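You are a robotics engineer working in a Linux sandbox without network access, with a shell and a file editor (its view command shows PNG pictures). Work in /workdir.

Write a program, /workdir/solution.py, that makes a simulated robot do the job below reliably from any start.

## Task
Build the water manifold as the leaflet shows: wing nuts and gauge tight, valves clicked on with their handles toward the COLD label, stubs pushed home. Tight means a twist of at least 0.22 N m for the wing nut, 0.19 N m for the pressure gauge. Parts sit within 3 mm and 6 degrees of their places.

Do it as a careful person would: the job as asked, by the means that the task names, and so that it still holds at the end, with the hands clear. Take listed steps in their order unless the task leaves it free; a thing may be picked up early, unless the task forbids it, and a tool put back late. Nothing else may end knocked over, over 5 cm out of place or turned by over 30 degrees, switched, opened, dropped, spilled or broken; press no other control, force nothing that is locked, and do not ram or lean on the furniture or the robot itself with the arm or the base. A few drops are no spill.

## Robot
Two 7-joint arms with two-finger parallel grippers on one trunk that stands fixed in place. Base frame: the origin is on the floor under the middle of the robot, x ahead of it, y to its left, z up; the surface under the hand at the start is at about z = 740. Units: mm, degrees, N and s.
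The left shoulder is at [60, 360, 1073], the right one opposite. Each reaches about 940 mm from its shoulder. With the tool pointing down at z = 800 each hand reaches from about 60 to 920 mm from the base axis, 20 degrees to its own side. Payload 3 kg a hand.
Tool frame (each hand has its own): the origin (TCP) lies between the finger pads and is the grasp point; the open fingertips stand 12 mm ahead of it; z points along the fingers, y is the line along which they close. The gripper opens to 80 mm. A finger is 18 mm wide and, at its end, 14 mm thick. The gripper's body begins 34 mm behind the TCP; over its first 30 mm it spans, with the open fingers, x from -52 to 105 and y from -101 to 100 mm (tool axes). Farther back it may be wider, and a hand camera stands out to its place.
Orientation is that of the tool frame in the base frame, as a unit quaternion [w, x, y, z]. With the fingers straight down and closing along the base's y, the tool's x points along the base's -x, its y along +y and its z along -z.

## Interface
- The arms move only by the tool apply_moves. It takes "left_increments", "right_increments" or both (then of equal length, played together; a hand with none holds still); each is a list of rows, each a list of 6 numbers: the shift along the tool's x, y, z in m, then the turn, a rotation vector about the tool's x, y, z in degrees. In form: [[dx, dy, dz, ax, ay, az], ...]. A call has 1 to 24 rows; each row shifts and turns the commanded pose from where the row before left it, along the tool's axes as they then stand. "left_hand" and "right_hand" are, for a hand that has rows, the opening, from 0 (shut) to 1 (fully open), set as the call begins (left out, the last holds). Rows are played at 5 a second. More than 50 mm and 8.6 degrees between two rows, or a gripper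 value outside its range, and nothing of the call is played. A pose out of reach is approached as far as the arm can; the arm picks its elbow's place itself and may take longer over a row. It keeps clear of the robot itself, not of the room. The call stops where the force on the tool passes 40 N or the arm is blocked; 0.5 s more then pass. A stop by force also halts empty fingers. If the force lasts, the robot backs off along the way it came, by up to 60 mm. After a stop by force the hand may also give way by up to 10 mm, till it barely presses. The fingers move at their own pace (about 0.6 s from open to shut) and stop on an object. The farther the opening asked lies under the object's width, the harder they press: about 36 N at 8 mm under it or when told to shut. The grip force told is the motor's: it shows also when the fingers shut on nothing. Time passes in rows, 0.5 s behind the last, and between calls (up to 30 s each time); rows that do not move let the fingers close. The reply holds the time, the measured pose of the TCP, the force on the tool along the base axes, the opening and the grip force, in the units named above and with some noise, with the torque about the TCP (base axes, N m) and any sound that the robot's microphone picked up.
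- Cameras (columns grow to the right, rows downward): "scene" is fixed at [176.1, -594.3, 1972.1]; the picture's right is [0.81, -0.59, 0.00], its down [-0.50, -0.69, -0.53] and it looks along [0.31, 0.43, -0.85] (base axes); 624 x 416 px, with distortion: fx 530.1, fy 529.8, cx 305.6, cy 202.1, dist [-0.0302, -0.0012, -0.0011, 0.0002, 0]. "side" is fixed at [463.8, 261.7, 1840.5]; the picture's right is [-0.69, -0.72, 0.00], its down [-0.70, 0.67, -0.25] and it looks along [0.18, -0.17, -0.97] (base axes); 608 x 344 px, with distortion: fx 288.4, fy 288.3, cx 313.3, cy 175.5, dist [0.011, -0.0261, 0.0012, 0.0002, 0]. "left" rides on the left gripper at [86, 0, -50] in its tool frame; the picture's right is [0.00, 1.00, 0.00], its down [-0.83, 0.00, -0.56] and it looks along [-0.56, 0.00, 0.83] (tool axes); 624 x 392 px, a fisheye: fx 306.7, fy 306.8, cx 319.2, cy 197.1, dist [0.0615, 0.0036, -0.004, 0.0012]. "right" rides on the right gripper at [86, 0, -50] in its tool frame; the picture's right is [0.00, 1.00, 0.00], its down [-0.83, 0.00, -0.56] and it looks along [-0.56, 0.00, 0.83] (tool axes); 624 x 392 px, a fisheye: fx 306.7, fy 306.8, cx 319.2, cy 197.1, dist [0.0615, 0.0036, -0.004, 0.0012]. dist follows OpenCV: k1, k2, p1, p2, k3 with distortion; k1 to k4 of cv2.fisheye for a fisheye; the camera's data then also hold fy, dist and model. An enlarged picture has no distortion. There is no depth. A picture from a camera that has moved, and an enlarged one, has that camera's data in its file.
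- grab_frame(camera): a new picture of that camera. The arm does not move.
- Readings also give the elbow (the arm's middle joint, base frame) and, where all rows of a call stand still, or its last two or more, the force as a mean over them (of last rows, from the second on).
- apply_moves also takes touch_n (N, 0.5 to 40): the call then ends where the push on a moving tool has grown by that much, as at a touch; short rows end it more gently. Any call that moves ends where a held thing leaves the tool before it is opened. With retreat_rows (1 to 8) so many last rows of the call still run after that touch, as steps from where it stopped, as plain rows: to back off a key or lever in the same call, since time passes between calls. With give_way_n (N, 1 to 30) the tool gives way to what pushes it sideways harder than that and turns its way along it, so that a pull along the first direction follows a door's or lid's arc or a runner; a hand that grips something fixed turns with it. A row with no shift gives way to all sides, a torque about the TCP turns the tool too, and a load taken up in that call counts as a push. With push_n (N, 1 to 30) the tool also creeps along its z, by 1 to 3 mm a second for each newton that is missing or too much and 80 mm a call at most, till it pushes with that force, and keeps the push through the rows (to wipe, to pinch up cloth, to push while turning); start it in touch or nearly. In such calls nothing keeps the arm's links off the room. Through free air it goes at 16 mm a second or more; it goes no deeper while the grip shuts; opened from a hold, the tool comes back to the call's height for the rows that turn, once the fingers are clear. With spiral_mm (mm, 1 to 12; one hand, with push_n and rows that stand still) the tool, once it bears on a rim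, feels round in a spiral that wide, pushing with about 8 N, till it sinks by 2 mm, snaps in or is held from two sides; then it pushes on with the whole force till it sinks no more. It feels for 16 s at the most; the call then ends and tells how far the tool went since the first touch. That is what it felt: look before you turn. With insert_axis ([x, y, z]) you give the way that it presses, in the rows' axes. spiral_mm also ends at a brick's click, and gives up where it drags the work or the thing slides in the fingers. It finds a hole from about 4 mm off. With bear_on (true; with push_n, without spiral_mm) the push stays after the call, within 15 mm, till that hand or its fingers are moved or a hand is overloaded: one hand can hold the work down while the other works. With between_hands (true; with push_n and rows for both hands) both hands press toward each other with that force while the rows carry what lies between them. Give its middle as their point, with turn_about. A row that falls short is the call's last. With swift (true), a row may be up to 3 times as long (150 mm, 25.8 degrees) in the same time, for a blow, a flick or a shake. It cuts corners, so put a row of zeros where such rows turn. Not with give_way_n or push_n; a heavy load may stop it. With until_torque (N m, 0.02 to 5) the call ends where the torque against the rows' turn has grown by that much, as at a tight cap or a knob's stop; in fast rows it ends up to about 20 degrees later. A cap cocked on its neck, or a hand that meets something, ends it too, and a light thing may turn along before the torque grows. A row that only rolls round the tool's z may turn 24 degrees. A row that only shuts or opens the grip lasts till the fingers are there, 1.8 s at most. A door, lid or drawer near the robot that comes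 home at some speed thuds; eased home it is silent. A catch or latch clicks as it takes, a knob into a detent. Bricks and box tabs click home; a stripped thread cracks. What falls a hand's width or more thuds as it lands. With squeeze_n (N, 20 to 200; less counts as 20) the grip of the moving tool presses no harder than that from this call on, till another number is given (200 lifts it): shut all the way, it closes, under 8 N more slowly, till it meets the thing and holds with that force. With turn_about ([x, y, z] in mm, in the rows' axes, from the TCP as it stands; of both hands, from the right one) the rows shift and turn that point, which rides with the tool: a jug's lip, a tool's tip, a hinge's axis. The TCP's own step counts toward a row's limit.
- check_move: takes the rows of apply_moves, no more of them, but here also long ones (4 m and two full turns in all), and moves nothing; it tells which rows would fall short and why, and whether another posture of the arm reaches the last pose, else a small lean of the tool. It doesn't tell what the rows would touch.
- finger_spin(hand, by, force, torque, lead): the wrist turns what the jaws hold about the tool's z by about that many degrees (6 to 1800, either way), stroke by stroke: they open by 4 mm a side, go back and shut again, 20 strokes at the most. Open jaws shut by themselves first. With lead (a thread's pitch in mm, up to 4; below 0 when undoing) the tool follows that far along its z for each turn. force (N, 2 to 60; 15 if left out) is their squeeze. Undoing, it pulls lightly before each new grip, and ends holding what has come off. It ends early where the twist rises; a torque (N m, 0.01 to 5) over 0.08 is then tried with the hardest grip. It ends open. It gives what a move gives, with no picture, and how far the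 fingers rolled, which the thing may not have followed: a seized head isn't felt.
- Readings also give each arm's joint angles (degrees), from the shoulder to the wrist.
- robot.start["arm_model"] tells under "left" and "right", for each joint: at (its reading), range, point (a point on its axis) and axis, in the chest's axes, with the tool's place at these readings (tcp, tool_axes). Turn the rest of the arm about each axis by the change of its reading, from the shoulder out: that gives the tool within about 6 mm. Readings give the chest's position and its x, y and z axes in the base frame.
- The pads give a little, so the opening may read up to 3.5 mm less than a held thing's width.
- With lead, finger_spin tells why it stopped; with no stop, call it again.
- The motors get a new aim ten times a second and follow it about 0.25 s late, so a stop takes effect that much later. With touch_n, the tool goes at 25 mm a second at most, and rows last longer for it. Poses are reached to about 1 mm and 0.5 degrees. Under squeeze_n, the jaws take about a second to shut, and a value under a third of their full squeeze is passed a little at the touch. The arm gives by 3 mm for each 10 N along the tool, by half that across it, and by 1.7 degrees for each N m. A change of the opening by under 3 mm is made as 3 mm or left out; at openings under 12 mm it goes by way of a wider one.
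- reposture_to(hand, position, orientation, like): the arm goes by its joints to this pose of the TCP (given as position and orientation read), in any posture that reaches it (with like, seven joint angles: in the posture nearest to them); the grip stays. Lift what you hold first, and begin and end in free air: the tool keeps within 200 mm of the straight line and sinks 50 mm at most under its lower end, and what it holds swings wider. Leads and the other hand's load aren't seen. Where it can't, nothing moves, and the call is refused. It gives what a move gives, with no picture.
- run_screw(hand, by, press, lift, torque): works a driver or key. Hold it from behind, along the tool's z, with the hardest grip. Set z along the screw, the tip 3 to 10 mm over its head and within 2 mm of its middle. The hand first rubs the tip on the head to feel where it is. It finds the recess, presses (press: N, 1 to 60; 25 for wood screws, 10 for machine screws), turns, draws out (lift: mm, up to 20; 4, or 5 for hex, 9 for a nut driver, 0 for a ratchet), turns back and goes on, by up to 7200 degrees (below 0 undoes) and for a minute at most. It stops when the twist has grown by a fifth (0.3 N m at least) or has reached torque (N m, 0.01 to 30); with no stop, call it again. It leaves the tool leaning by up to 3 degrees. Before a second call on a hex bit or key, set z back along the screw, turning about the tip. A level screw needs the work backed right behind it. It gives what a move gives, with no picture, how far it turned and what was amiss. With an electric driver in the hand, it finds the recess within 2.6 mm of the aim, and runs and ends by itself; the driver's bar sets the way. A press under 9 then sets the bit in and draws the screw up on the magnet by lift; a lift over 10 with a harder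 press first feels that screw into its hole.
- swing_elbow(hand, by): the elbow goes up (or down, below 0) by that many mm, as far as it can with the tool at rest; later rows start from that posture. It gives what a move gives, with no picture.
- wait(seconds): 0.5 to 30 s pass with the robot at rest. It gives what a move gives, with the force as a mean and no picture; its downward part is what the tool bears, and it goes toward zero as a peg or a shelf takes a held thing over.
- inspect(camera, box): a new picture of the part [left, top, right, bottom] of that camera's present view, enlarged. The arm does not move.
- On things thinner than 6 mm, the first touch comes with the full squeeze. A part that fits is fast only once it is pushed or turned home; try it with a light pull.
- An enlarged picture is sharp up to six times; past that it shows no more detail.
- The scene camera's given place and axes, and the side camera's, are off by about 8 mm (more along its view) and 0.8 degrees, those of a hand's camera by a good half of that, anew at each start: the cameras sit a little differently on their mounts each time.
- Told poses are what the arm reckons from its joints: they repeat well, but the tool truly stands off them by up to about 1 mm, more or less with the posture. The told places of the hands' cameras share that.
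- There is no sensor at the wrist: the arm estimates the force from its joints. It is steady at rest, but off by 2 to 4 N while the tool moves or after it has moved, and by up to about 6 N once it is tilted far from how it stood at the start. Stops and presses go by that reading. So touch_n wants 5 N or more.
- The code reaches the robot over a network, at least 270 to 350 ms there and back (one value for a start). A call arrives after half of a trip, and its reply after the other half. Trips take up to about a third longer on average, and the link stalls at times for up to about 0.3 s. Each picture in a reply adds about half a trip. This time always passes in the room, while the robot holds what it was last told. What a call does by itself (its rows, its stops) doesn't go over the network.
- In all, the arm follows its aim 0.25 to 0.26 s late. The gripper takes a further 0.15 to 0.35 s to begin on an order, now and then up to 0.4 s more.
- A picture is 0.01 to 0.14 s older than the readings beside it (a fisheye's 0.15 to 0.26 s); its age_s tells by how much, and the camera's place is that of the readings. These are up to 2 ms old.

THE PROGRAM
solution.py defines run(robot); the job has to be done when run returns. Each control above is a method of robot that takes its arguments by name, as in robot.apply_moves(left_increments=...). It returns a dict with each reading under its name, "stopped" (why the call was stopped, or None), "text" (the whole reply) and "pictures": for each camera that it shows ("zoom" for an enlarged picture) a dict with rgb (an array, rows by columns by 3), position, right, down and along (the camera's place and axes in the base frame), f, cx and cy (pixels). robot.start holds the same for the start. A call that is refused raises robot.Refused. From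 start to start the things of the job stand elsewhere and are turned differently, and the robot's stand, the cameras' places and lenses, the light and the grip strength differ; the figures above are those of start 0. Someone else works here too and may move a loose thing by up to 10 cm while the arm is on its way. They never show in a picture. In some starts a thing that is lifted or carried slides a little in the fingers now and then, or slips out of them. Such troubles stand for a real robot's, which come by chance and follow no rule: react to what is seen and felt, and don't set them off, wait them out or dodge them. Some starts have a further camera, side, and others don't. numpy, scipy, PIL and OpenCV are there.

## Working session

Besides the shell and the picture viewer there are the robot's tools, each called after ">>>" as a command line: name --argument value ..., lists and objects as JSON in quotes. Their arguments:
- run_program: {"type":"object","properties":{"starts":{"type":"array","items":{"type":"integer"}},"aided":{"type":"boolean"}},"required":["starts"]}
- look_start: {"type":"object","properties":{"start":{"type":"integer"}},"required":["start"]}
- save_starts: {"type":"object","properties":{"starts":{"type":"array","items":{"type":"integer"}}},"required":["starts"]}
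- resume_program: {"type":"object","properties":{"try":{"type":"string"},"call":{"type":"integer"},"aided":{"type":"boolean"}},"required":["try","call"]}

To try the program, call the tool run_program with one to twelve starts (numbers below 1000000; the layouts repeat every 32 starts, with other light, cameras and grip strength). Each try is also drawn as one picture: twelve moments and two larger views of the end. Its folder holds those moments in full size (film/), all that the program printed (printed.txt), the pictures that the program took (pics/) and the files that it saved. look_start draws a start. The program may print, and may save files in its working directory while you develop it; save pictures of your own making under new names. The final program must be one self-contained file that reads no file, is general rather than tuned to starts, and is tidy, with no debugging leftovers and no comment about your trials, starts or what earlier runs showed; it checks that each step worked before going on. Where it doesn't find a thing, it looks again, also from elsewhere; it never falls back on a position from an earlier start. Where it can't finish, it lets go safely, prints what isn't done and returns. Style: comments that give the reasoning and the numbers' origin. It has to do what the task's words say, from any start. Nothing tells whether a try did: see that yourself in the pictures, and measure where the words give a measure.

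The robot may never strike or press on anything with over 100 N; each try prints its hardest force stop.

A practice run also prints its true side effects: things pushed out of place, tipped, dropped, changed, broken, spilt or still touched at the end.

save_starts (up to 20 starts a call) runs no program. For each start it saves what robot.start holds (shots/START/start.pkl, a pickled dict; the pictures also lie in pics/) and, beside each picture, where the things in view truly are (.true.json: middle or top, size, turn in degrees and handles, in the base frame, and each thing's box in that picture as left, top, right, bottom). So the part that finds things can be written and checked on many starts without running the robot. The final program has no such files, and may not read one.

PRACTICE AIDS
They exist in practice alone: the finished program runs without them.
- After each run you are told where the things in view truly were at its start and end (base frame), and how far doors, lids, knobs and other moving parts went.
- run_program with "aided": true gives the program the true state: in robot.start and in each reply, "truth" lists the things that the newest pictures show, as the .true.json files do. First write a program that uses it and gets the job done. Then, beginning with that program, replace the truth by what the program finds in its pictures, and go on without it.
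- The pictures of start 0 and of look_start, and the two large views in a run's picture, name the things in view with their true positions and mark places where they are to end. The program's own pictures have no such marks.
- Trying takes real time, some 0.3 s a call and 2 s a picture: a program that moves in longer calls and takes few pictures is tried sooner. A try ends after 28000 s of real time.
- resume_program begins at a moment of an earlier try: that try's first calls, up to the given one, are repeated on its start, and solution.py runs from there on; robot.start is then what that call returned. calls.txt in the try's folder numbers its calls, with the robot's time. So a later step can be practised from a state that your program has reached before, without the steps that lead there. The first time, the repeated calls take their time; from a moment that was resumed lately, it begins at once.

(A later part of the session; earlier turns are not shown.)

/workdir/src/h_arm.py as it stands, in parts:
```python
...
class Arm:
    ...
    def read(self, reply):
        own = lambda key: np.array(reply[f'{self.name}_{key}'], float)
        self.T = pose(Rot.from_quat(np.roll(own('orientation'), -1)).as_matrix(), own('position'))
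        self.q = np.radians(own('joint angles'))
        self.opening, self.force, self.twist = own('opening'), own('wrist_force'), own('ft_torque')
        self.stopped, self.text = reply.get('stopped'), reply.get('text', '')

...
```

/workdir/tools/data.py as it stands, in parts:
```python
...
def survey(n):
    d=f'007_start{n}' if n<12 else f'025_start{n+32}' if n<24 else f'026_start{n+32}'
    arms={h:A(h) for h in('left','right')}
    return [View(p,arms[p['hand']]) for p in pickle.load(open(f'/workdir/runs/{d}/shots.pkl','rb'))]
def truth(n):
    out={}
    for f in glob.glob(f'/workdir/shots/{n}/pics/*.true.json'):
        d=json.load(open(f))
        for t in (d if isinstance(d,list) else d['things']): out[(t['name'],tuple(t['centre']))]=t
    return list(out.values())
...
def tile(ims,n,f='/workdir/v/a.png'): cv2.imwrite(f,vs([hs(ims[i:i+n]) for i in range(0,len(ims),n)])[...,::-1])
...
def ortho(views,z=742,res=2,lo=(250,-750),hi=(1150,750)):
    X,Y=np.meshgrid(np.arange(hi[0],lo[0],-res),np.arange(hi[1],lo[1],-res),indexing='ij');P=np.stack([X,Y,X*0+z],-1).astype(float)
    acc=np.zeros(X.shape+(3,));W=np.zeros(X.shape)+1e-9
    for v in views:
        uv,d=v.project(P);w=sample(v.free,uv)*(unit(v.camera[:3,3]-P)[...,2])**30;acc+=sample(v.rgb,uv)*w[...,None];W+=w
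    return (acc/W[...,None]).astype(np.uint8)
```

```bash
cd /workdir; cat src/d_vision.py src/g_kin.py src/h_arm.py
```

```text
# ---------------------------------------------------------------------------------------------
# Seeing: a coarse search by colour, then a fit of the shape's edges to the pictures
# ---------------------------------------------------------------------------------------------

# The hand camera's nominal place in the tool frame.
CAMERA = pose(np.transpose([[0, 1, 0], [-0.827, 0, -0.5622], [-0.5622, 0, 0.827]]), [86.3, 0, -51])


def tints(rgb):
    """Red over green, green over blue and brightness, as logarithms: light only adds to them."""
    logs = np.log(cv2.GaussianBlur(rgb.astype(np.float32), (0, 0), 0.8) + 8)
    return logs[..., 0] - logs[..., 1], logs[..., 1] - logs[..., 2], logs.mean(2)


def sample(image, uv):
    uv = uv.astype(np.float32)
    return cv2.remap(image, uv[..., 0], uv[..., 1], cv2.INTER_LINEAR)


class View:
    """One enlarged picture of a hand camera; these have no distortion."""

    def __init__(self, picture, arm):
        self.arm = arm
        self.told = pose(np.transpose([picture['right'], picture['down'], picture['along']]),
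                         picture['position'])
        self.f, self.centre = picture['f'], np.array([picture['cx'], picture['cy']])
        self.slack = np.zeros(3)        # how far the arm truly stood off its told pose
        self.rgb = picture['rgb']
        smooth = cv2.GaussianBlur(self.rgb.astype(np.float32), (0, 0), 0.9)
        self.slopes = [cv2.Sobel(smooth, -1, *d) / 8 for d in ((1, 0), (0, 1))]
        self.free = np.zeros(self.rgb.shape[:2], np.float32)
        self.free[3:-3, 3:-3] = 1
        for corners in finger_corners(arm.opening):
            self.paint(self.free, apply(self.tool, corners), 0, 6)
        self.maps = self._classify()

    @property
    def camera(self):
        return shift(*self.slack) @ self.told @ self.arm.mount

    @property
    def tool(self):
        return shift(*self.slack) @ self.told @ inv(CAMERA)

    def _classify(self):
        """How much each pixel looks like each colour. The bench's wood is the reference, which
        takes out the camera's cast and exposure; the ramps lie midway between the colours."""
        red, yellow, light = tints(self.rgb)
        if self.arm.wood is None:
            self.arm.wood = np.median(red[self.free > 0]), np.median(yellow[self.free > 0])
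        red, yellow = red - self.arm.wood[0], yellow - self.arm.wood[1]
        woody = (np.abs(red) < 0.07) & (np.abs(yellow) < 0.12) & (light > 4.2)
        light = light - (np.median(light[woody]) if woody.sum() > 2000 else 5.05)
        maps = np.zeros((8,) + light.shape, np.float32)
        maps[RED] = ramp(red, 0.3, 0.55)
        maps[BLUE] = ramp(-yellow, 0.33, 0.5) * ramp(-red, 0.1, 0.25)
        maps[BRASS] = ramp(yellow + 0.55 * np.maximum(light, -1.1), 0.15, 0.4) * (1 - maps[RED])
        plain = 1 - maps[[RED, BLUE, BRASS]].max(0)
        maps[BLACK] = ramp(-light - 0.7 * np.maximum(yellow, -0.2), 0.55, 0.85) * plain
        maps[BLACK] *= 1 - ramp(yellow + 0.5 * light, -0.35, -0.15)
        maps[GREY] = ramp(-red - yellow, 0.13, 0.28) * plain * (1 - maps[BLACK])
        maps[WOOD] = plain * (1 - maps[BLACK]) * (1 - maps[GREY])
        # Wood on wood shows only by a seam of shadow.
        steep = np.hypot(*[np.abs(s).mean(2) for s in self.slopes])
        pure = cv2.erode(plain * (1 - maps[GREY]), np.ones((5, 5)))
        maps[SEAM] = cv2.GaussianBlur(cv2.dilate(ramp(steep, 3, 10) * pure, np.ones((3, 3))), (0, 0), 1)
        return maps

    def project(self, points):
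        local = apply(inv(self.camera), points)
        depth = np.maximum(local[..., 2], 1)
        return self.f * local[..., :2] / depth[..., None] + self.centre, depth

    def paint(self, image, corners, value, grow=0):
        uv = np.clip(self.project(corners)[0], -9000, 9000).round().astype(np.int32)
        rim = cv2.convexHull(uv)
        cv2.fillConvexPoly(image, rim, value)
        if grow:
            cv2.polylines(image, [rim], True, value, 2 * grow + 1)

    def shows(self, point, radius=0):
        uv, depth = self.project(point)
        margin = radius * self.f / depth
        return depth > 30 and (uv > -margin).all() and (uv < self.rgb.shape[1::-1] + margin).all()


def in_the_way(thing, others, eye):
    """The other things whose outline may overlap this one's."""
    line = thing.middle - eye
    spread = lambda t: np.degrees(np.arcsin(min(1, t.shape.radius / norm(t.middle - eye))))
    return [o for o in others if o is not thing
            and angle(o.middle - eye, line) < spread(o) + spread(thing)]


class EdgeSearch:
    """The edges of the picture that lie across a thing's outline, within reach mm of it."""

    def __init__(self, thing, view, others, reach):
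        shape, camera = thing.shape, view.camera
        eye = camera[:3, 3]
        seen, rim = shape.outline(apply(inv(thing.T), eye))
        points = apply(thing.T, shape.edge[seen])
        uv, depth = view.project(points)
        keep = sample(view.free, uv[None])[0] > 0.99 if len(seen) else np.zeros(0, bool)
        for other in in_the_way(thing, others, eye):
            into = inv(other.T)
            keep[keep] = ~other.shape.hides(apply(into, points[keep]), apply(into, eye), 0.3)
        self.count = keep.sum()
        if not self.count:
            return
        seen, rim, points, uv, depth = seen[keep], rim[keep], points[keep], uv[keep], depth[keep]
        R = thing.T[:3, :3]
        along = view.project(points + shape.tangent[seen] @ R.T)[0] - uv
        across = unit(along)[:, ::-1] * [1, -1]
        outward = view.project(points + (shape.side_a + shape.side_b)[seen] @ R.T)[0] - uv
        across *= np.where((outward * across).sum(1) < 0, -1, 1)[:, None]
        self.scale = view.f / np.median(depth)
        # Each sample counts by the length of edge that it stands for.
        self.weight = np.minimum(norm(along) * shape.length[seen] / 4, 1.5)
        self.points = points
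        # The shift of an edge in the picture for a shift of its point in the room.
        self.rate = np.c_[across * view.f, -((uv - view.centre) * across).sum(1)] / depth[:, None]
        self.rate = self.rate @ camera[:3, :3].T

        self.span = int(max(reach * self.scale, 3)) + 2
        steps = np.arange(-self.span, self.span + 1)
        line = uv[:, None] + steps[:, None] * across[:, None]
        gx, gy = (sample(s, line) for s in view.slopes)
        nx, ny = across.T[:, :, None, None]
        steep = norm(gx * nx + gy * ny)
        left, mid, right = steep[:, :-2], steep[:, 1:-1], steep[:, 2:]
        strength = np.maximum(mid - norm(gx * ny - gy * nx)[:, 1:-1] - 1, 0)
        strength *= (mid >= left) & (mid > right) & (sample(view.free, line)[:, 1:-1] > 0.99)
        where = steps[1:-1] + 0.5 * (left - right) / np.minimum(left - 2 * mid + right, -1e-6)
        merit = strength / (strength + 4)
        # On a rim the true edge has the piece's own colour inside and another outside.
        colours = shape.edge_colour[seen]
        for colour in set(colours[rim]) - {WOOD, UNSURE}:
            rows = rim & (colours == colour)
            out = 2 * across[rows, None]
            inner, outer = (sample(view.maps[colour], line[rows, 1:-1] + s) for s in (-out, out))
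            merit[rows] *= 0.45 + 0.55 * ramp(inner - outer, 0, 0.5)
        best = np.argsort(-merit, 1)[:, :5]
        self.where, self.merit, strength = (np.take_along_axis(a, best, 1) for a in (where, merit, strength))
        self.strong = strength / (strength + 1.5)
        self.J = np.c_[self.rate, np.cross(points - thing.middle, self.rate)]

    def match(self, moved, width):
        """For each sample, once moved by so many pixels: its edge, and how much to trust it."""
        trust = self.merit / (1 + ((self.where - moved[..., None]) / width) ** 2) ** 2
        best = trust.argmax(-1)
        return self.where[np.arange(self.count), best], trust.max(-1) * self.weight

    def support(self):
        """How much of the outline lies on an edge, and how much outline there is."""
        near = np.exp(-(self.where / (0.9 + 0.25 * self.scale)) ** 2)
        return ((self.strong * near).max(1) * self.weight).sum(), self.weight.sum()


def searches_for(thing, views, others, reach):
    found = [(view, EdgeSearch(thing, view, others, reach)) for view in views
             if view.shows(thing.middle, thing.shape.radius)]
    return [(view, s) for view, s in found if s.count]


def snap(thing, views, others, reach):
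    """Moves the thing to the best of many short fits. One alone may catch on a parallel edge."""
    searches = [s for _, s in searches_for(thing, views, others, reach)]
    spread = np.minimum(thing.give, reach / np.repeat([2, 2.5 * thing.shape.radius], 3))
    steps = np.random.default_rng(0).normal(size=(40, 6)) * spread * np.linspace(0, 1.2, 40)[:, None]
    for narrowing in (0.3, 0.3, 0.2, 0.2, 0.12, 0.12, 0.06):
        H, g = np.tile(np.diag(thing.give ** -2), (len(steps), 1, 1)), np.zeros_like(steps)
        score = -((steps / thing.give) ** 2).sum(1) / 2
        for s in searches:
            width = max(narrowing * reach * s.scale, 1.5)
            target, trust = s.match(steps @ s.J.T, width)
            weighted = s.J.T * trust[:, None] / max(1.5, width / 2) ** 2
            H += weighted @ s.J
            g += (weighted @ target[..., None])[..., 0]
            score += trust.sum(1)
        steps = np.linalg.solve(H, g[..., None])[..., 0]
    thing.budge(steps[score.argmax()])


def fit(things, views, others=(), reaches=(2, 1), slack=0.5, calibrate=False):
    """Moves the things till their outlines lie on the edges in all views (Gauss-Newton).

    A thing's give says how far it may leave its pose. Each view may be off by slack mm, the arm's
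    own error; with calibrate, the cameras' mounts are found as well."""
    arms = list(dict.fromkeys(view.arm for view in views)) if calibrate else []
    slacks, mounts = 6 * len(things), 6 * len(things) + 3 * len(views)
    prior = np.concatenate([thing.give for thing in things] + [np.full(3 * len(views), slack)]
                           + [[5, 5, 5, 0.01, 0.01, 0.01]] * len(arms)) ** -2.0
    drift = np.concatenate([np.zeros(slacks)] + [view.slack for view in views]
                           + [offset(np.eye(4), arm.mount) for arm in arms])
    for reach in reaches:
        terms = []
        for i, thing in enumerate(things):
            for view, s in searches_for(thing, views, [*things, *others], reach):
                index = [6 * i + np.arange(6), slacks + 3 * views.index(view) + np.arange(3)]
                J = [s.J, -s.rate]
                if calibrate:
                    index.append(mounts + 6 * arms.index(view.arm) + np.arange(6))
                    lever = np.cross(s.points - view.camera[:3, 3], s.rate)
                    J += [-s.rate @ view.told[:3, :3], -lever @ view.told[:3, :3]]
                terms.append((s, np.concatenate(index), np.hstack(J)))
        step = np.zeros(len(prior))
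        for narrowing in (0.6, 0.6, 0.45, 0.45, 0.3, 0.3):
            H, g = np.diag(prior), -prior * drift
            for s, index, J in terms:
                width = max(narrowing * reach * s.scale, 1.3)
                target, trust = s.match(J @ step[index], width)
                # Neighbouring samples share their errors, so each counts as 1.5 px uncertain.
                weighted = J.T * trust / max(1.5, width / 2) ** 2
                H[np.ix_(index, index)] += weighted @ J
                g[index] += weighted @ target
            step = np.linalg.solve(H, g)
        drift += step
        for i, thing in enumerate(things):
            thing.budge(step[6 * i:6 * i + 6])
        for j, view in enumerate(views):
            view.slack = view.slack + step[slacks + 3 * j:slacks + 3 * j + 3]
        for k, arm in enumerate(arms):
            arm.mount = nudge(arm.mount, step[mounts + 6 * k:mounts + 6 * k + 6])


def edge_score(thing, views, others=()):
    """The share of the thing's visible outline that lies on edges in the pictures."""
    hit, length = sum((s.support() for _, s in searches_for(thing, views, others, 0.5)), np.array([0, 10]))
    return hit / length


class Chain:
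    """Forward and inverse kinematics of one arm, for many postures at once."""

    def __init__(self, start, hand):
        model = start['arm_model'][hand]
        chest = pose(np.array(start['chest axes'], float).T, start['chest position'])
        self.at = np.radians(model['at'])
        self.lo, self.hi = np.radians(model['range']).T
        self.point = apply(chest, np.array(model['point'], float))
        self.axis = unit(np.array(model['axis'], float) @ chest[:3, :3].T)
        axes = Rot.from_matrix(np.array(model['tool_axes'], float).T).as_matrix()
        self.tool = chest @ pose(axes, model['tcp'])
        self.cross = np.array([np.cross(np.eye(3), a) for a in self.axis])

    def forward(self, q):
        """Tool poses, and each joint's point and axis, for the postures q (n x 7)."""
        R, p = np.tile(np.eye(3), (len(q), 1, 1)), np.zeros((len(q), 3))
        points, axes = [], []
        for k, cross in enumerate(self.cross):
            points.append(p + R @ self.point[k])
            axes.append(R @ self.axis[k])
            a = (q[:, k] - self.at[k])[:, None, None]
            R = R @ (np.eye(3) + np.sin(a) * cross + (1 - np.cos(a)) * (cross @ cross))
            p = points[-1] - R @ self.point[k]
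        return pose(R, p) @ self.tool, np.stack(points, 1), np.stack(axes, 1)

    def solve(self, goals, q, rounds=40, margin=0.12):
        """Damped least squares from the postures q; tells also which goals were reached."""
        q = np.array(np.broadcast_to(q, (len(goals), 7)), float)
        for _ in range(rounds + 1):
            T, points, axes = self.forward(q)
            turn = Rot.from_matrix(goals[:, :3, :3] @ T[:, :3, :3].transpose(0, 2, 1)).as_rotvec()
            error = np.hstack([(goals[:, :3, 3] - T[:, :3, 3]) / 300, turn])
            miss = np.linalg.norm(error, axis=1)
            if miss.max() < 1e-3:
                break
            J = np.concatenate([np.cross(axes, T[:, None, :3, 3] - points) / 300, axes], 2)
            # A joint near its limit is made stiff, so that the others take over.
            free = np.clip(np.minimum(q - self.lo, self.hi - q) / 0.5 - margin, 0.1, 1)[:, :, None]
            A = J.transpose(0, 2, 1) @ (free * J) + 2e-3 * np.eye(6)
            step = (free * J @ np.linalg.solve(A, error[:, :, None]))[:, :, 0]
            step /= np.maximum(1, np.abs(step).max(1, keepdims=True) / 0.4)
            q = np.clip(q + step, self.lo + margin, self.hi - margin)
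        return q, miss < 3e-3
# ---------------------------------------------------------------------------------------------
# One arm, its gripper and its camera
# ---------------------------------------------------------------------------------------------

def finger_corners(opening):
    """Both fingers as boxes in the tool frame: the tip and the thicker root."""
    h = opening / 2
    return [corners * [1, side, 1] for side in (1, -1)
            for corners in (box(9, (h, h + 14), (-5, 12)), box(10.5, (h + 1, h + 26), (-34, -5)))]


class Arm:
    def __init__(self, robot, name):
        self.robot, self.name = robot, name
        self.chain = Chain(robot.start, name)
        self.lens = robot.start['pictures'][name]
        self.mount, self.wood = np.eye(4), None
        self.read(robot.start)
        self.aim = self.T       # the commanded pose, from which rows start

    def read(self, reply):
        own = lambda key: np.array(reply[f'{self.name}_{key}'], float)
        self.T = pose(Rot.from_quat(np.roll(own('orientation'), -1)).as_matrix(), own('position'))
        self.q = np.radians(own('joint angles'))
        self.opening, self.force, self.twist = own('opening'), own('wrist_force'), own('ft_torque')
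        self.stopped, self.text = reply.get('stopped'), reply.get('text', '')

    def rows(self, path, stride=45, swing=8.2):
        """Rows through the poses of path; a pose given twice makes a pause."""
        rows, T = [], self.aim
        for goal in path:
            step = offset(T, goal)
            n = int(np.ceil(max(norm(step[:3]) / stride, np.degrees(norm(step[3:])) / swing, 1)))
            poses = nudge(T, np.arange(n + 1)[:, None] / n * step)
            local = offset(np.eye(4), inv(poses[:-1]) @ poses[1:])
            rows += np.c_[local[:, :3] / 1000, np.degrees(local[:, 3:])].tolist()
            T = goal
        return rows

    def play(self, rows, opening=None, **options):
        """Plays the rows; False if they were cut short."""
        if opening is not None:
            options[f'{self.name}_hand'] = float(np.clip(opening / 80, 0, 1))
        for i in range(0, len(rows), 24):
            self.read(self.robot.apply_moves(**{f'{self.name}_increments': rows[i:i + 24]}, **options))
            for row in np.array(rows[i:i + 24]):
                self.aim = self.aim @ nudge(np.eye(4), np.r_[1000 * row[:3], np.radians(row[3:])])
            if self.stopped or 'out of reach' in self.text or 'push_n' in options:
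                self.aim = self.T
            if self.stopped or 'out of reach' in self.text:
                return False
        return True

    def move(self, *path, stride=45, **options):
        return self.play(self.rows(path, stride), **options)

    def rest(self, rows=1, **options):
        return self.play([[0.0] * 6] * rows, **options)

    def reposture(self, goal, q):
        self.read(self.robot.reposture_to(
            hand=self.name, position=goal[:3, 3].tolist(), like=np.degrees(q).tolist(),
            orientation=np.roll(Rot.from_matrix(goal[:3, :3]).as_quat(), 1).tolist()))
        self.aim = self.T if self.stopped else goal

    def picture(self, point=None, radius=1000):
        """An enlarged picture of a ball in the room, or else of all that the camera sees."""
        size = np.array(self.lens['rgb'].shape[1::-1])
        local = UP if point is None else apply(inv(self.T @ CAMERA), point)
        # In a fisheye, pixels go with angles. Below 52 px the enlargement shows nothing more.
        middle = unit(local[:2]) * np.radians(angle(local, UP)) * self.lens['f']
        half = np.clip(np.arctan(radius / norm(local)) * self.lens['f'], 52, size[1] / 2 - 2)
        middle = np.clip(middle + [self.lens['cx'], self.lens['cy']], half, size - half)
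        frame = np.r_[middle - half, middle + half].astype(int).tolist()
        return View(self.robot.inspect(camera=self.name, box=frame)['pictures']['zoom'], self)
```

```bash
cd /workdir; cat src/x2.py tools/data.py tools/build.sh tools/x.sh; cat solution.py | tail -80
```

```text
import pickle
np.set_printoptions(precision=2,suppress=True,linewidth=170)
SIGN={'left':1,'right':-1}
def best_q(arm,T):
    ch=arm.chain;s=SIGN[arm.name];az=np.degrees(np.arctan2(T[1,3]-360*s,T[0,3]-60))*-s
    seeds=np.radians([[az*.6,10,az*.4,120,0,60,q7] for q7 in(-170,-90,-10,70)])
    q,ok=ch.solve(np.repeat(T[None],4,0),seeds,80)
    cost=(((q-(ch.lo+ch.hi)/2)/(ch.hi-ch.lo)*2)**4).sum(1)+100*~ok
    return q[cost.argmin()],ok[cost.argmin()]
def rep(arm,T):
    q,ok=best_q(arm,T);assert ok,T
    arm.reposture(T,q)
class Th:
    def __init__(s,shape,T,give=(10,10,.5,.002,.002,.3)): s.shape=shape;s.T=T;s.give=np.array(give,float)
    @property
    def middle(s): return apply(s.T,s.shape.middle)
    def budge(s,step): s.T=nudge(s.T@shift(*s.shape.middle),step)@shift(*-s.shape.middle)
def draw(view,things,name):
    im=view.rgb.copy()
    for t in things:
        if not view.shows(t.middle,t.shape.radius): continue
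        s=EdgeSearch(t,view,list(things),1)
        if not s.count: continue
        for u in view.project(s.points)[0]: cv2.circle(im,tuple((u*16).round().astype(int)),int(10),(0,255,0),-1,cv2.LINE_AA,4)
    cv2.imwrite(name+'.png',im[...,::-1])
def say(arm,tag,full=False):
    print(tag,'p',arm.T[:3,3],'F',arm.force,'M',arm.twist,'open',arm.opening,'stop',arm.stopped)
    if full: print('   ',arm.text.replace('\n',' | '))
def six(A,B): return offset(A,B)*[1,1,1,57.3,57.3,57.3]
def setup(robot,n=0):
    st=pickle.load(open('/workdir/shots/%d/start.pkl'%n,'rb'));robot.start={**robot.start,**{k:st[k] for k in('pictures','arm_model','chest axes','chest position')}}
    L,R=Arm(robot,'left'),Arm(robot,'right')
    L.mount=nudge(np.eye(4),[.44,-3.16,-8.96,*np.radians([-.12,.24,.24])]);R.mount=nudge(np.eye(4),[-.31,-4.69,-5.38,*np.radians([-.06,.02,-.42])])
    return L,R
BOARD=shift(674.6,66.5,740)@turn('z',-87.59)
import re
def say(arm,tag,full=False):
    t=[p for p in arm.text.split('\n') if not re.match(r'(left|right)_|chest|t:|stops so far|right joints|left joints',p)]
    print(tag,'p',arm.T[:3,3],'F',arm.force,'M',arm.twist,'open',arm.opening,*[p[:200] for p in t])
def fixed(shape,T): return Th(shape,T,(3,3,.5,.002,.002,.02))
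def assembly():
    return [fixed(board_shape(),BOARD),fixed(manifold_shape(BLUE),BOARD@shift(0,-LANE,24)),fixed(manifold_shape(RED),BOARD@shift(0,LANE,24))]
def pick(arm,th,tool,width,tag,others=(),hover=55):
    G=inv(tool)@th.T
    arm.move(shift(z=hover)@tool,opening=width+12)
    v=arm.picture(th.middle,th.shape.radius+25);T0=th.T;snap(th,[v],others,8);snap(th,[v],others,4);fit([th],[v],others,slack=.01);draw(v,[th],tag+'_pick');print(tag,'seen',six(T0,th.T),'score %.2f'%edge_score(th,[v],others))
    tool=shift(*(apply(th.T,apply(inv(G),[0,0,0]))-tool[:3,3]))@tool if abs(th.T[2,2])>2 else th.T@inv(G)
    arm.move(shift(z=25)@tool);arm.move(tool,touch_n=8);say(arm,tag+' down')
    arm.rest(opening=0);say(arm,tag+' shut')
    G=inv(arm.aim)@th.T
    return G
def inhand(arm,th,G,scene,tag,radius=60):
    v=arm.picture(apply(arm.T@G,[0,0,0]) if radius<200 else None,radius);th.T=v.tool@G;th.give=np.array([3,3,3,.1,.1,.1]);snap(th,[v],scene,7);snap(th,[v],scene,4);fit([th]+scene,[v],slack=.01);draw(v,[th]+scene,tag+'_held')
    G2=inv(v.tool)@th.T;print(tag,'slid (tool axes)',six(G,G2),'score %.2f'%edge_score(th,[v],scene),'aim-told',six(arm.aim,v.tool)[:3]);return G2,inv(v.tool)@arm.aim
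def lower(arm,goal,tag,force=8,fast=3,over=3):
    if offset(arm.aim,goal)[2]<-fast-1: arm.move(shift(z=fast)@goal,touch_n=force,stride=4);say(arm,tag+' near')
    if not arm.stopped: arm.move(shift(z=-over)@goal,touch_n=force,stride=1);say(arm,tag+' touch')
    print('   off',six(goal,arm.T))

def see(arm,th,others,tag,reach=5,radius=25):
    v=arm.picture(th.middle,th.shape.radius+radius);T0=th.T;snap(th,[v],others,reach);snap(th,[v],others,3);fit([th],[v],others,slack=.01);draw(v,[th,*others],tag);print(tag,'seen',six(T0,th.T),'score %.2f'%edge_score(th,[v],others));return v
def tq(arm,tag): print('   ',tag,'z %.1f'%arm.T[2,3],'yaw %.0f'%heading(arm.T[:3,0]),'F',arm.force,'Mz',arm.twist[2],'open',arm.opening,(arm.stopped or '')[:90],*re.findall(r'(?:sound|heard).*',arm.text))
def tq(arm,tag): print(tag,arm.T[:3,3],'yaw %.1f'%heading(arm.T[:3,0]),'F',arm.force,'Mz',arm.twist[2],'o',arm.opening,(arm.stopped or '')[:60],*re.findall(r'(?:sound|heard).*',arm.text))
def like(shape,Ts,view):
    tot=0
    for c in set(shape.colour)-{UNSURE}:
        i=np.flatnonzero(shape.colour==c)[:60];P=apply(Ts,shape.skin[i]);N=shape.normal[i]@np.swapaxes(Ts[:,:3,:3],1,2)
        w=np.maximum((unit(view.camera[:3,3]-P)*N).sum(-1),0);tot=tot+(sample(view.maps[c],view.project(P)[0])*w).sum(1)/w.sum(1)
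    return tot
def pushdown(arm,n,step,limit,tag):
    m=[]
    for i in range(n):
        arm.move(shift(z=-step)@arm.aim);m.append([arm.aim[2,3],arm.T[2,3],arm.force[2],norm(arm.force[:2])])
        s=re.findall(r'(?:sound|heard).*',arm.text)
        if s: print('  ',i,s)
        if arm.force[2]>limit or arm.stopped: break
    print(tag);print(np.array(m).T.round(1))
def odd(arm): return [p[:120] for p in arm.text.split('\n') if not re.match(r'(left|right)[_ ]|chest|t:|stops so far',p)]
def tq(arm,tag): print(tag,arm.T[:3,3],'yaw %.1f'%heading(arm.T[:3,0]),'F',arm.force,'Mz',arm.twist[2],'o',arm.opening,*odd(arm))
def pushdown(arm,n,step,limit,tag):
    m=[]
    for i in range(n):
        arm.move(shift(z=-step)@arm.aim);m.append([arm.aim[2,3],arm.T[2,3],arm.force[2]])
        if odd(arm): print('  ',i,odd(arm))
        if abs(arm.force[2])>limit or arm.stopped: break
    print(tag);print(np.array(m).T.round(1))
import pickle,json,glob,time,sys,os,types
os.environ.setdefault('OMP_NUM_THREADS','1');os.environ.setdefault('OPENBLAS_NUM_THREADS','1')
os.system('/workdir/tools/build.sh /tmp/lib_%d.py'%os.getpid())
exec(compile(open('/tmp/lib_%d.py'%os.getpid()).read(),'/tmp/lib_%d.py'%os.getpid(),'exec'))
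cv2.setNumThreads(1)
np.set_printoptions(precision=2,suppress=True,linewidth=170)
class A:
    def __init__(s,n): s.name=n;s.mount=np.eye(4);s.wood=None;s.opening=80
def survey(n):
    d=f'007_start{n}' if n<12 else f'025_start{n+32}' if n<24 else f'026_start{n+32}'
    arms={h:A(h) for h in('left','right')}
    return [View(p,arms[p['hand']]) for p in pickle.load(open(f'/workdir/runs/{d}/shots.pkl','rb'))]
def truth(n):
    out={}
    for f in glob.glob(f'/workdir/shots/{n}/pics/*.true.json'):
        d=json.load(open(f))
        for t in (d if isinstance(d,list) else d['things']): out[(t['name'],tuple(t['centre']))]=t
    return list(out.values())
def draw(view,things,scale=1,others=(),crop=None):
    im=cv2.resize(view.rgb,None,fx=scale,fy=scale,interpolation=cv2.INTER_CUBIC)
    for t in things:
        if not view.shows(t.middle,t.shape.radius): continue
        s=EdgeSearch(t,view,list(things)+list(others),1)
        if not s.count: continue
        for u in (view.project(s.points)[0]+.5)*scale-.5: cv2.circle(im,tuple((u*16).round().astype(int)),int(10),(0,255,0),-1,cv2.LINE_AA,4)
    if crop is not None:
        u=((view.project(crop[0])[0]+.5)*scale).astype(int);r=crop[1];im=np.pad(im,((r,r),(r,r),(0,0)));u=np.clip(u,0,np.array(im.shape[1::-1])-2*r);im=im[u[1]:u[1]+2*r,u[0]:u[0]+2*r]
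    return im
def hs(ims):
    h=max(i.shape[0] for i in ims);return np.hstack([np.pad(i,((0,h-i.shape[0]),(0,3),(0,0))) for i in ims])
def vs(ims):
    w=max(i.shape[1] for i in ims);return np.vstack([np.pad(i,((0,3),(0,w-i.shape[1]),(0,0))) for i in ims])
def tile(ims,n,f='/workdir/v/a.png'): cv2.imwrite(f,vs([hs(ims[i:i+n]) for i in range(0,len(ims),n)])[...,::-1])
def six(A,B): return offset(A,B)*[1,1,1,57.3,57.3,57.3]
def ortho(views,z=742,res=2,lo=(250,-750),hi=(1150,750)):
    X,Y=np.meshgrid(np.arange(hi[0],lo[0],-res),np.arange(hi[1],lo[1],-res),indexing='ij');P=np.stack([X,Y,X*0+z],-1).astype(float)
    acc=np.zeros(X.shape+(3,));W=np.zeros(X.shape)+1e-9
    for v in views:
        uv,d=v.project(P);w=sample(v.free,uv)*(unit(v.camera[:3,3]-P)[...,2])**30;acc+=sample(v.rgb,uv)*w[...,None];W+=w
    return (acc/W[...,None]).astype(np.uint8)
#!/bin/bash
# usage: build.sh OUT [extra files]
cd /workdir; out=$1; shift; cat $(ls src/[a-w]_*.py) "$@" > $out
#!/bin/bash
cd /workdir; cat src/a_geo.py src/b_shape.py src/c_parts.py src/d_vision.py src/g_kin.py src/h_arm.py src/x2.py $1 > solution.py
        p=dict(r['pictures'][h]);p['tool']=s.T(h);p['tag']=tag;p['hand']=h;s.shots.append(p);return r
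import numpy as np, cv2, pickle, time
from scipy.spatial.transform import Rotation as Rot
def pose(R=np.eye(3), p=(0, 0, 0)):
    R, p = np.asarray(R, float), np.asarray(p, float)
    T = np.zeros(np.broadcast_shapes(R.shape[:-2], p.shape[:-1]) + (4, 4))
    T[..., :3, :3], T[..., :3, 3], T[..., 3, 3] = R, p, 1
    return T
def apply(T, points):
    return points @ np.swapaxes(T[..., :3, :3], -1, -2) + T[..., None, :3, 3] if np.ndim(points) > 1 else T[..., :3, :3] @ points + T[..., :3, 3]
def unit(v):
    return v / np.maximum(np.linalg.norm(v, axis=-1, keepdims=True), 1e-12)
class Chain:
    """Forward and inverse kinematics of one arm, for many postures at once."""

    def __init__(self, start, hand):
        model = start['arm_model'][hand]
        chest = pose(np.array(start['chest axes'], float).T, start['chest position'])
        self.at = np.radians(model['at'])
        self.lo, self.hi = np.radians(model['range']).T
        self.point = apply(chest, np.array(model['point'], float))
        self.axis = unit(np.array(model['axis'], float) @ chest[:3, :3].T)
        axes = Rot.from_matrix(np.array(model['tool_axes'], float).T).as_matrix()
        self.tool = chest @ pose(axes, model['tcp'])
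        self.cross = np.array([np.cross(np.eye(3), a) for a in self.axis])

    def forward(self, q):
        """Tool poses, and each joint's point and axis, for the postures q (n x 7)."""
        R, p = np.tile(np.eye(3), (len(q), 1, 1)), np.zeros((len(q), 3))
        points, axes = [], []
        for k, cross in enumerate(self.cross):
            points.append(p + R @ self.point[k])
            axes.append(R @ self.axis[k])
            a = (q[:, k] - self.at[k])[:, None, None]
            R = R @ (np.eye(3) + np.sin(a) * cross + (1 - np.cos(a)) * (cross @ cross))
            p = points[-1] - R @ self.point[k]
        return pose(R, p) @ self.tool, np.stack(points, 1), np.stack(axes, 1)

    def solve(self, goals, q, rounds=40, margin=0.12):
        """Damped least squares from the postures q; tells also which goals were reached."""
        q = np.array(np.broadcast_to(q, (len(goals), 7)), float)
        for _ in range(rounds + 1):
            T, points, axes = self.forward(q)
            turn = Rot.from_matrix(goals[:, :3, :3] @ T[:, :3, :3].transpose(0, 2, 1)).as_rotvec()
            error = np.hstack([(goals[:, :3, 3] - T[:, :3, 3]) / 300, turn])
            miss = np.linalg.norm(error, axis=1)
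            if miss.max() < 1e-3:
                break
            J = np.concatenate([np.cross(axes, T[:, None, :3, 3] - points) / 300, axes], 2)
            # A joint near its limit is made stiff, so that the others take over.
            free = np.clip(np.minimum(q - self.lo, self.hi - q) / 0.5 - margin, 0.1, 1)[:, :, None]
            A = J.transpose(0, 2, 1) @ (free * J) + 2e-3 * np.eye(6)
            step = (free * J @ np.linalg.solve(A, error[:, :, None]))[:, :, 0]
            step /= np.maximum(1, np.abs(step).max(1, keepdims=True) / 0.4)
            q = np.clip(q + step, self.lo + margin, self.hi - margin)
        return q, miss < 3e-3
SIGN={'left':1,'right':-1}
def best_q(ch,h,T):
    s=SIGN[h];az=np.degrees(np.arctan2(T[1,3]-360*s,T[0,3]-60))*-s
    seeds=np.radians([[az*.6,10,az*.4,120,0,60,q7] for q7 in(-170,-90,-10,70)])
    q,ok=ch.solve(np.repeat(T[None],4,0),seeds,80)
    cost=(((q-(ch.lo+ch.hi)/2)/(ch.hi-ch.lo)*2)**4).sum(1)+100*~ok
    return q[cost.argmin()],ok[cost.argmin()]
def viewT(target,yaw,dist,tilt):
    R=rz(yaw)@ry(tilt)@DOWN
    cam=np.array(target)-R@np.array([-.5635,0,.8261])*dist
    return pose(R,cam-R@np.array([86,0,-50.]))
SURVEY=[(500,480,0,30),(640,330,70,8),(780,170,0,14),(520,130,-80,14),(740,450,-170,16)]
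def run(robot):
    b=B(robot); ch={h:Chain(robot.start,h) for h in('left','right')}
    def rep(h,T):
        q,ok=best_q(ch[h],h,T)
        b.last=robot.reposture_to(hand=h,position=T[:3,3].tolist(),orientation=quat(T[:3,:3]),like=np.degrees(q).tolist())
    rep('right',pose(DOWN,[350,-520,1050]))
    for h in('left','right'):
        s=SIGN[h]
        for x,y,yaw,tilt in SURVEY:
            rep(h,viewT([x,y*s,745],yaw*s,430,tilt)); b.zoom(h,194,'survey')
        if h=='left': rep(h,pose(DOWN,[350,520*s,1050]))
    pickle.dump(b.shots,open('shots.pkl','wb'))
```

```bash
cd /workdir; ls old runs; ls /tmp/*.py 2>/dev/null | head -50; python3 -c "
import pickle
s=pickle.load(open('shots/0/start.pkl','rb'));print([k for k in s]);print(s['text'][:1500]);print({k:(v['rgb'].shape,[x for x in v]) for k,v in s['pictures'].items()})"; cat tools/show.py; nproc; free -g
```

```text
old:
geo.py
kin.py
x0.py
x1.py

runs:
002_start1
004_start2
005_start2
006_start2
007_start0
007_start1
007_start10
007_start11
007_start2
007_start3
007_start4
007_start5
007_start6
007_start7
007_start8
007_start9
008_start0
009_start0
010_start0
011_start0
012_start0
013_start0
014_start0
015_start0
016_start0
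017_start0
018_start0
019_start0
020_start0
021_start0
022_start0
023_start0
024_start0
025_start44
025_start45
025_start46
025_start47
025_start48
025_start49
025_start50
025_start51
025_start52
025_start53
025_start54
025_start55
026_start56
026_start57
026_start58
026_start59
026_start60
026_start61
026_start62
026_start63
/tmp/c.py
/tmp/e1.py
/tmp/e10.py
/tmp/e11.py
/tmp/e12.py
/tmp/e2.py
/tmp/e3.py
/tmp/e4.py
/tmp/e5.py
/tmp/e6.py
/tmp/e7.py
/tmp/e8.py
/tmp/e9.py
/tmp/lib_4242.py
/tmp/o.py
/tmp/t.py
['stopped', 'text', 't', 'left_position', 'left_orientation', 'left_wrist_force', 'left_ft_torque', 'left_opening', 'left_finger_force', 'left_joint angles', 'left_elbow', 'right_position', 'right_orientation', 'right_wrist_force', 'right_ft_torque', 'right_opening', 'right_finger_force', 'right_joint angles', 'right_elbow', 'chest position', 'chest axes', 'pictures', 'arm_model']
t: 0.0
left_position: [500.5, 177.0, 1075.3]
left_orientation: [0.0, 0.001, 1.0, 0.0]
left_wrist_force: [0.0, 0.0, 0.0]
left_ft_torque: [0.0, 0.0, 0.0]
left_opening: 80.0
left_finger_force: 0.0
left_joint angles: [16.0, -12.2, 6.2, 131.6, 1.5, 60.6, 21.3]
left_elbow: [70.0, 348.2, 1399.0]
right_position: [547.0, -273.4, 1014.6]
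right_orientation: [0.0, 0.001, 1.0, 0.0]
right_wrist_force: [0.0, 0.0, 0.0]
right_ft_torque: [0.0, 0.0, 0.0]
right_opening: 80.0
right_finger_force: 0.1
right_joint angles: [5.8, -5.1, 4.3, 133.4, 0.5, 51.6, 9.8]
right_elbow: [113.0, -348.1, 1395.2]
chest position: [0.2, 0.1, 1073.0]
chest axes: [[1.0, -0.0004, 0.0], [0.0004, 1.0, 0.0], [0.0, 0.0, 1.0]]
{'scene': ((416, 624, 3), ['position', 'right', 'down', 'along', 'f', 'cx', 'cy', 'fy', 'dist', 'model', 'age_s', 'rgb']), 'right': ((392, 624, 3), ['position', 'right', 'down', 'along', 'f', 'cx', 'cy', 'fy', 'dist', 'model', 'age_s', 'rgb']), 'left': ((392, 624, 3), ['position', 'right', 'down', 'along', 'f', 'cx', 'cy', 'fy', 'dist', 'model', 'age_s', 'rgb']), 'side': ((344, 608, 3), ['position', 'right', 'down', 'along', 'f', 'cx', 'cy', 'fy', 'dist', 'model', 'age_s', 'rgb'])}
exec(open('/workdir/tools/base.py').read())
import sys
d=sys.argv[1];tile([cv2.imread(f'/workdir/runs/{d}/{n}.png')[...,::-1] for n in sys.argv[3:]],int(sys.argv[2]))
2
               total        used        free      shared  buff/cache   available
Mem:               3           0           3           0           0           3
Swap:              0           0           0
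```

```bash
cd /workdir; cat > /tmp/o.py <<'E'
exec(open('/workdir/tools/data.py').read())
tile([ortho(survey(n),res=1.6,lo=(280,-700),hi=(1080,700)) for n in (0,2,7,20)],2)
for t in truth(0): print(t['name'],t['centre'],{k:v for k,v in t.items() if k not in('name','centre','box')})
E
python3 /tmp/o.py
```

```text
manifold backboard [674.0, 66.0, 775.0] {'size': [340.0, 170.0, 71.0], 'yaw': -88.0, 'tilt': 0, 'foot_top_z': [740.0, 811.0]}
cold manifold [543.0, 60.0, 761.0] {'size': [304.0, 28.0, 42.0], 'yaw': -89.0, 'tilt': 0, 'foot_top_z': [740.0, 782.0]}
pipe stub [791.0, -182.0, 793.0] {'size': [16.0, 16.0, 90.0], 'yaw': -60.0, 'tilt': 0, 'foot_top_z': [748.0, 838.0]}
pipe stub [837.0, -261.0, 793.0] {'size': [16.0, 16.0, 90.0], 'yaw': -60.0, 'tilt': 0, 'foot_top_z': [748.0, 838.0]}
pipe stub [860.0, -301.0, 793.0] {'size': [16.0, 16.0, 90.0], 'yaw': -60.0, 'tilt': 0, 'foot_top_z': [748.0, 838.0]}
hot manifold [826.0, 18.0, 761.0] {'size': [304.0, 28.0, 42.0], 'yaw': -90.0, 'tilt': 0, 'foot_top_z': [740.0, 782.0]}
pipe stub [814.0, -222.0, 793.0] {'size': [16.0, 16.0, 90.0], 'yaw': -60.0, 'tilt': 0, 'foot_top_z': [748.0, 838.0]}
pipe stub [883.0, -341.0, 793.0] {'size': [16.0, 16.0, 90.0], 'yaw': -60.0, 'tilt': 0, 'foot_top_z': [748.0, 838.0]}
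clamp strap [710.0, -346.0, 748.0] {'size': [24.0, 122.0, 16.0], 'yaw': -15.0, 'tilt': 0, 'foot_top_z': [740.0, 756.0]}
clamp strap [621.0, -190.0, 748.0] {'size': [24.0, 122.0, 16.0], 'yaw': 159.0, 'tilt': 0, 'foot_top_z': [740.0, 756.0]}
shutoff valve [516.0, 479.0, 756.0] {'size': [25.0, 37.0, 56.0], 'yaw': 155.0, 'tilt': 106, 'foot_top_z': [729.0, 783.0]}
shutoff valve [595.0, 335.0, 760.0] {'size': [25.0, 37.0, 56.0], 'yaw': -38.0, 'tilt': 92, 'foot_top_z': [742.0, 779.0]}
shutoff valve [587.0, 397.0, 761.0] {'size': [25.0, 37.0, 56.0], 'yaw': -108.0, 'tilt': 91, 'foot_top_z': [743.0, 778.0]}
shutoff valve [819.0, 250.0, 751.0] {'size': [25.0, 37.0, 56.0], 'yaw': -90.0, 'tilt': 92, 'foot_top_z': [732.0, 769.0]}
shutoff valve [516.0, 390.0, 751.0] {'size': [25.0, 37.0, 56.0], 'yaw': 115.0, 'tilt': 92, 'foot_top_z': [732.0, 769.0]}
wing nut [516.0, -286.0, 749.0] {'size': [44.0, 17.0, 22.0], 'yaw': -37.0, 'tilt': 90, 'foot_top_z': [740.0, 757.0]}
```

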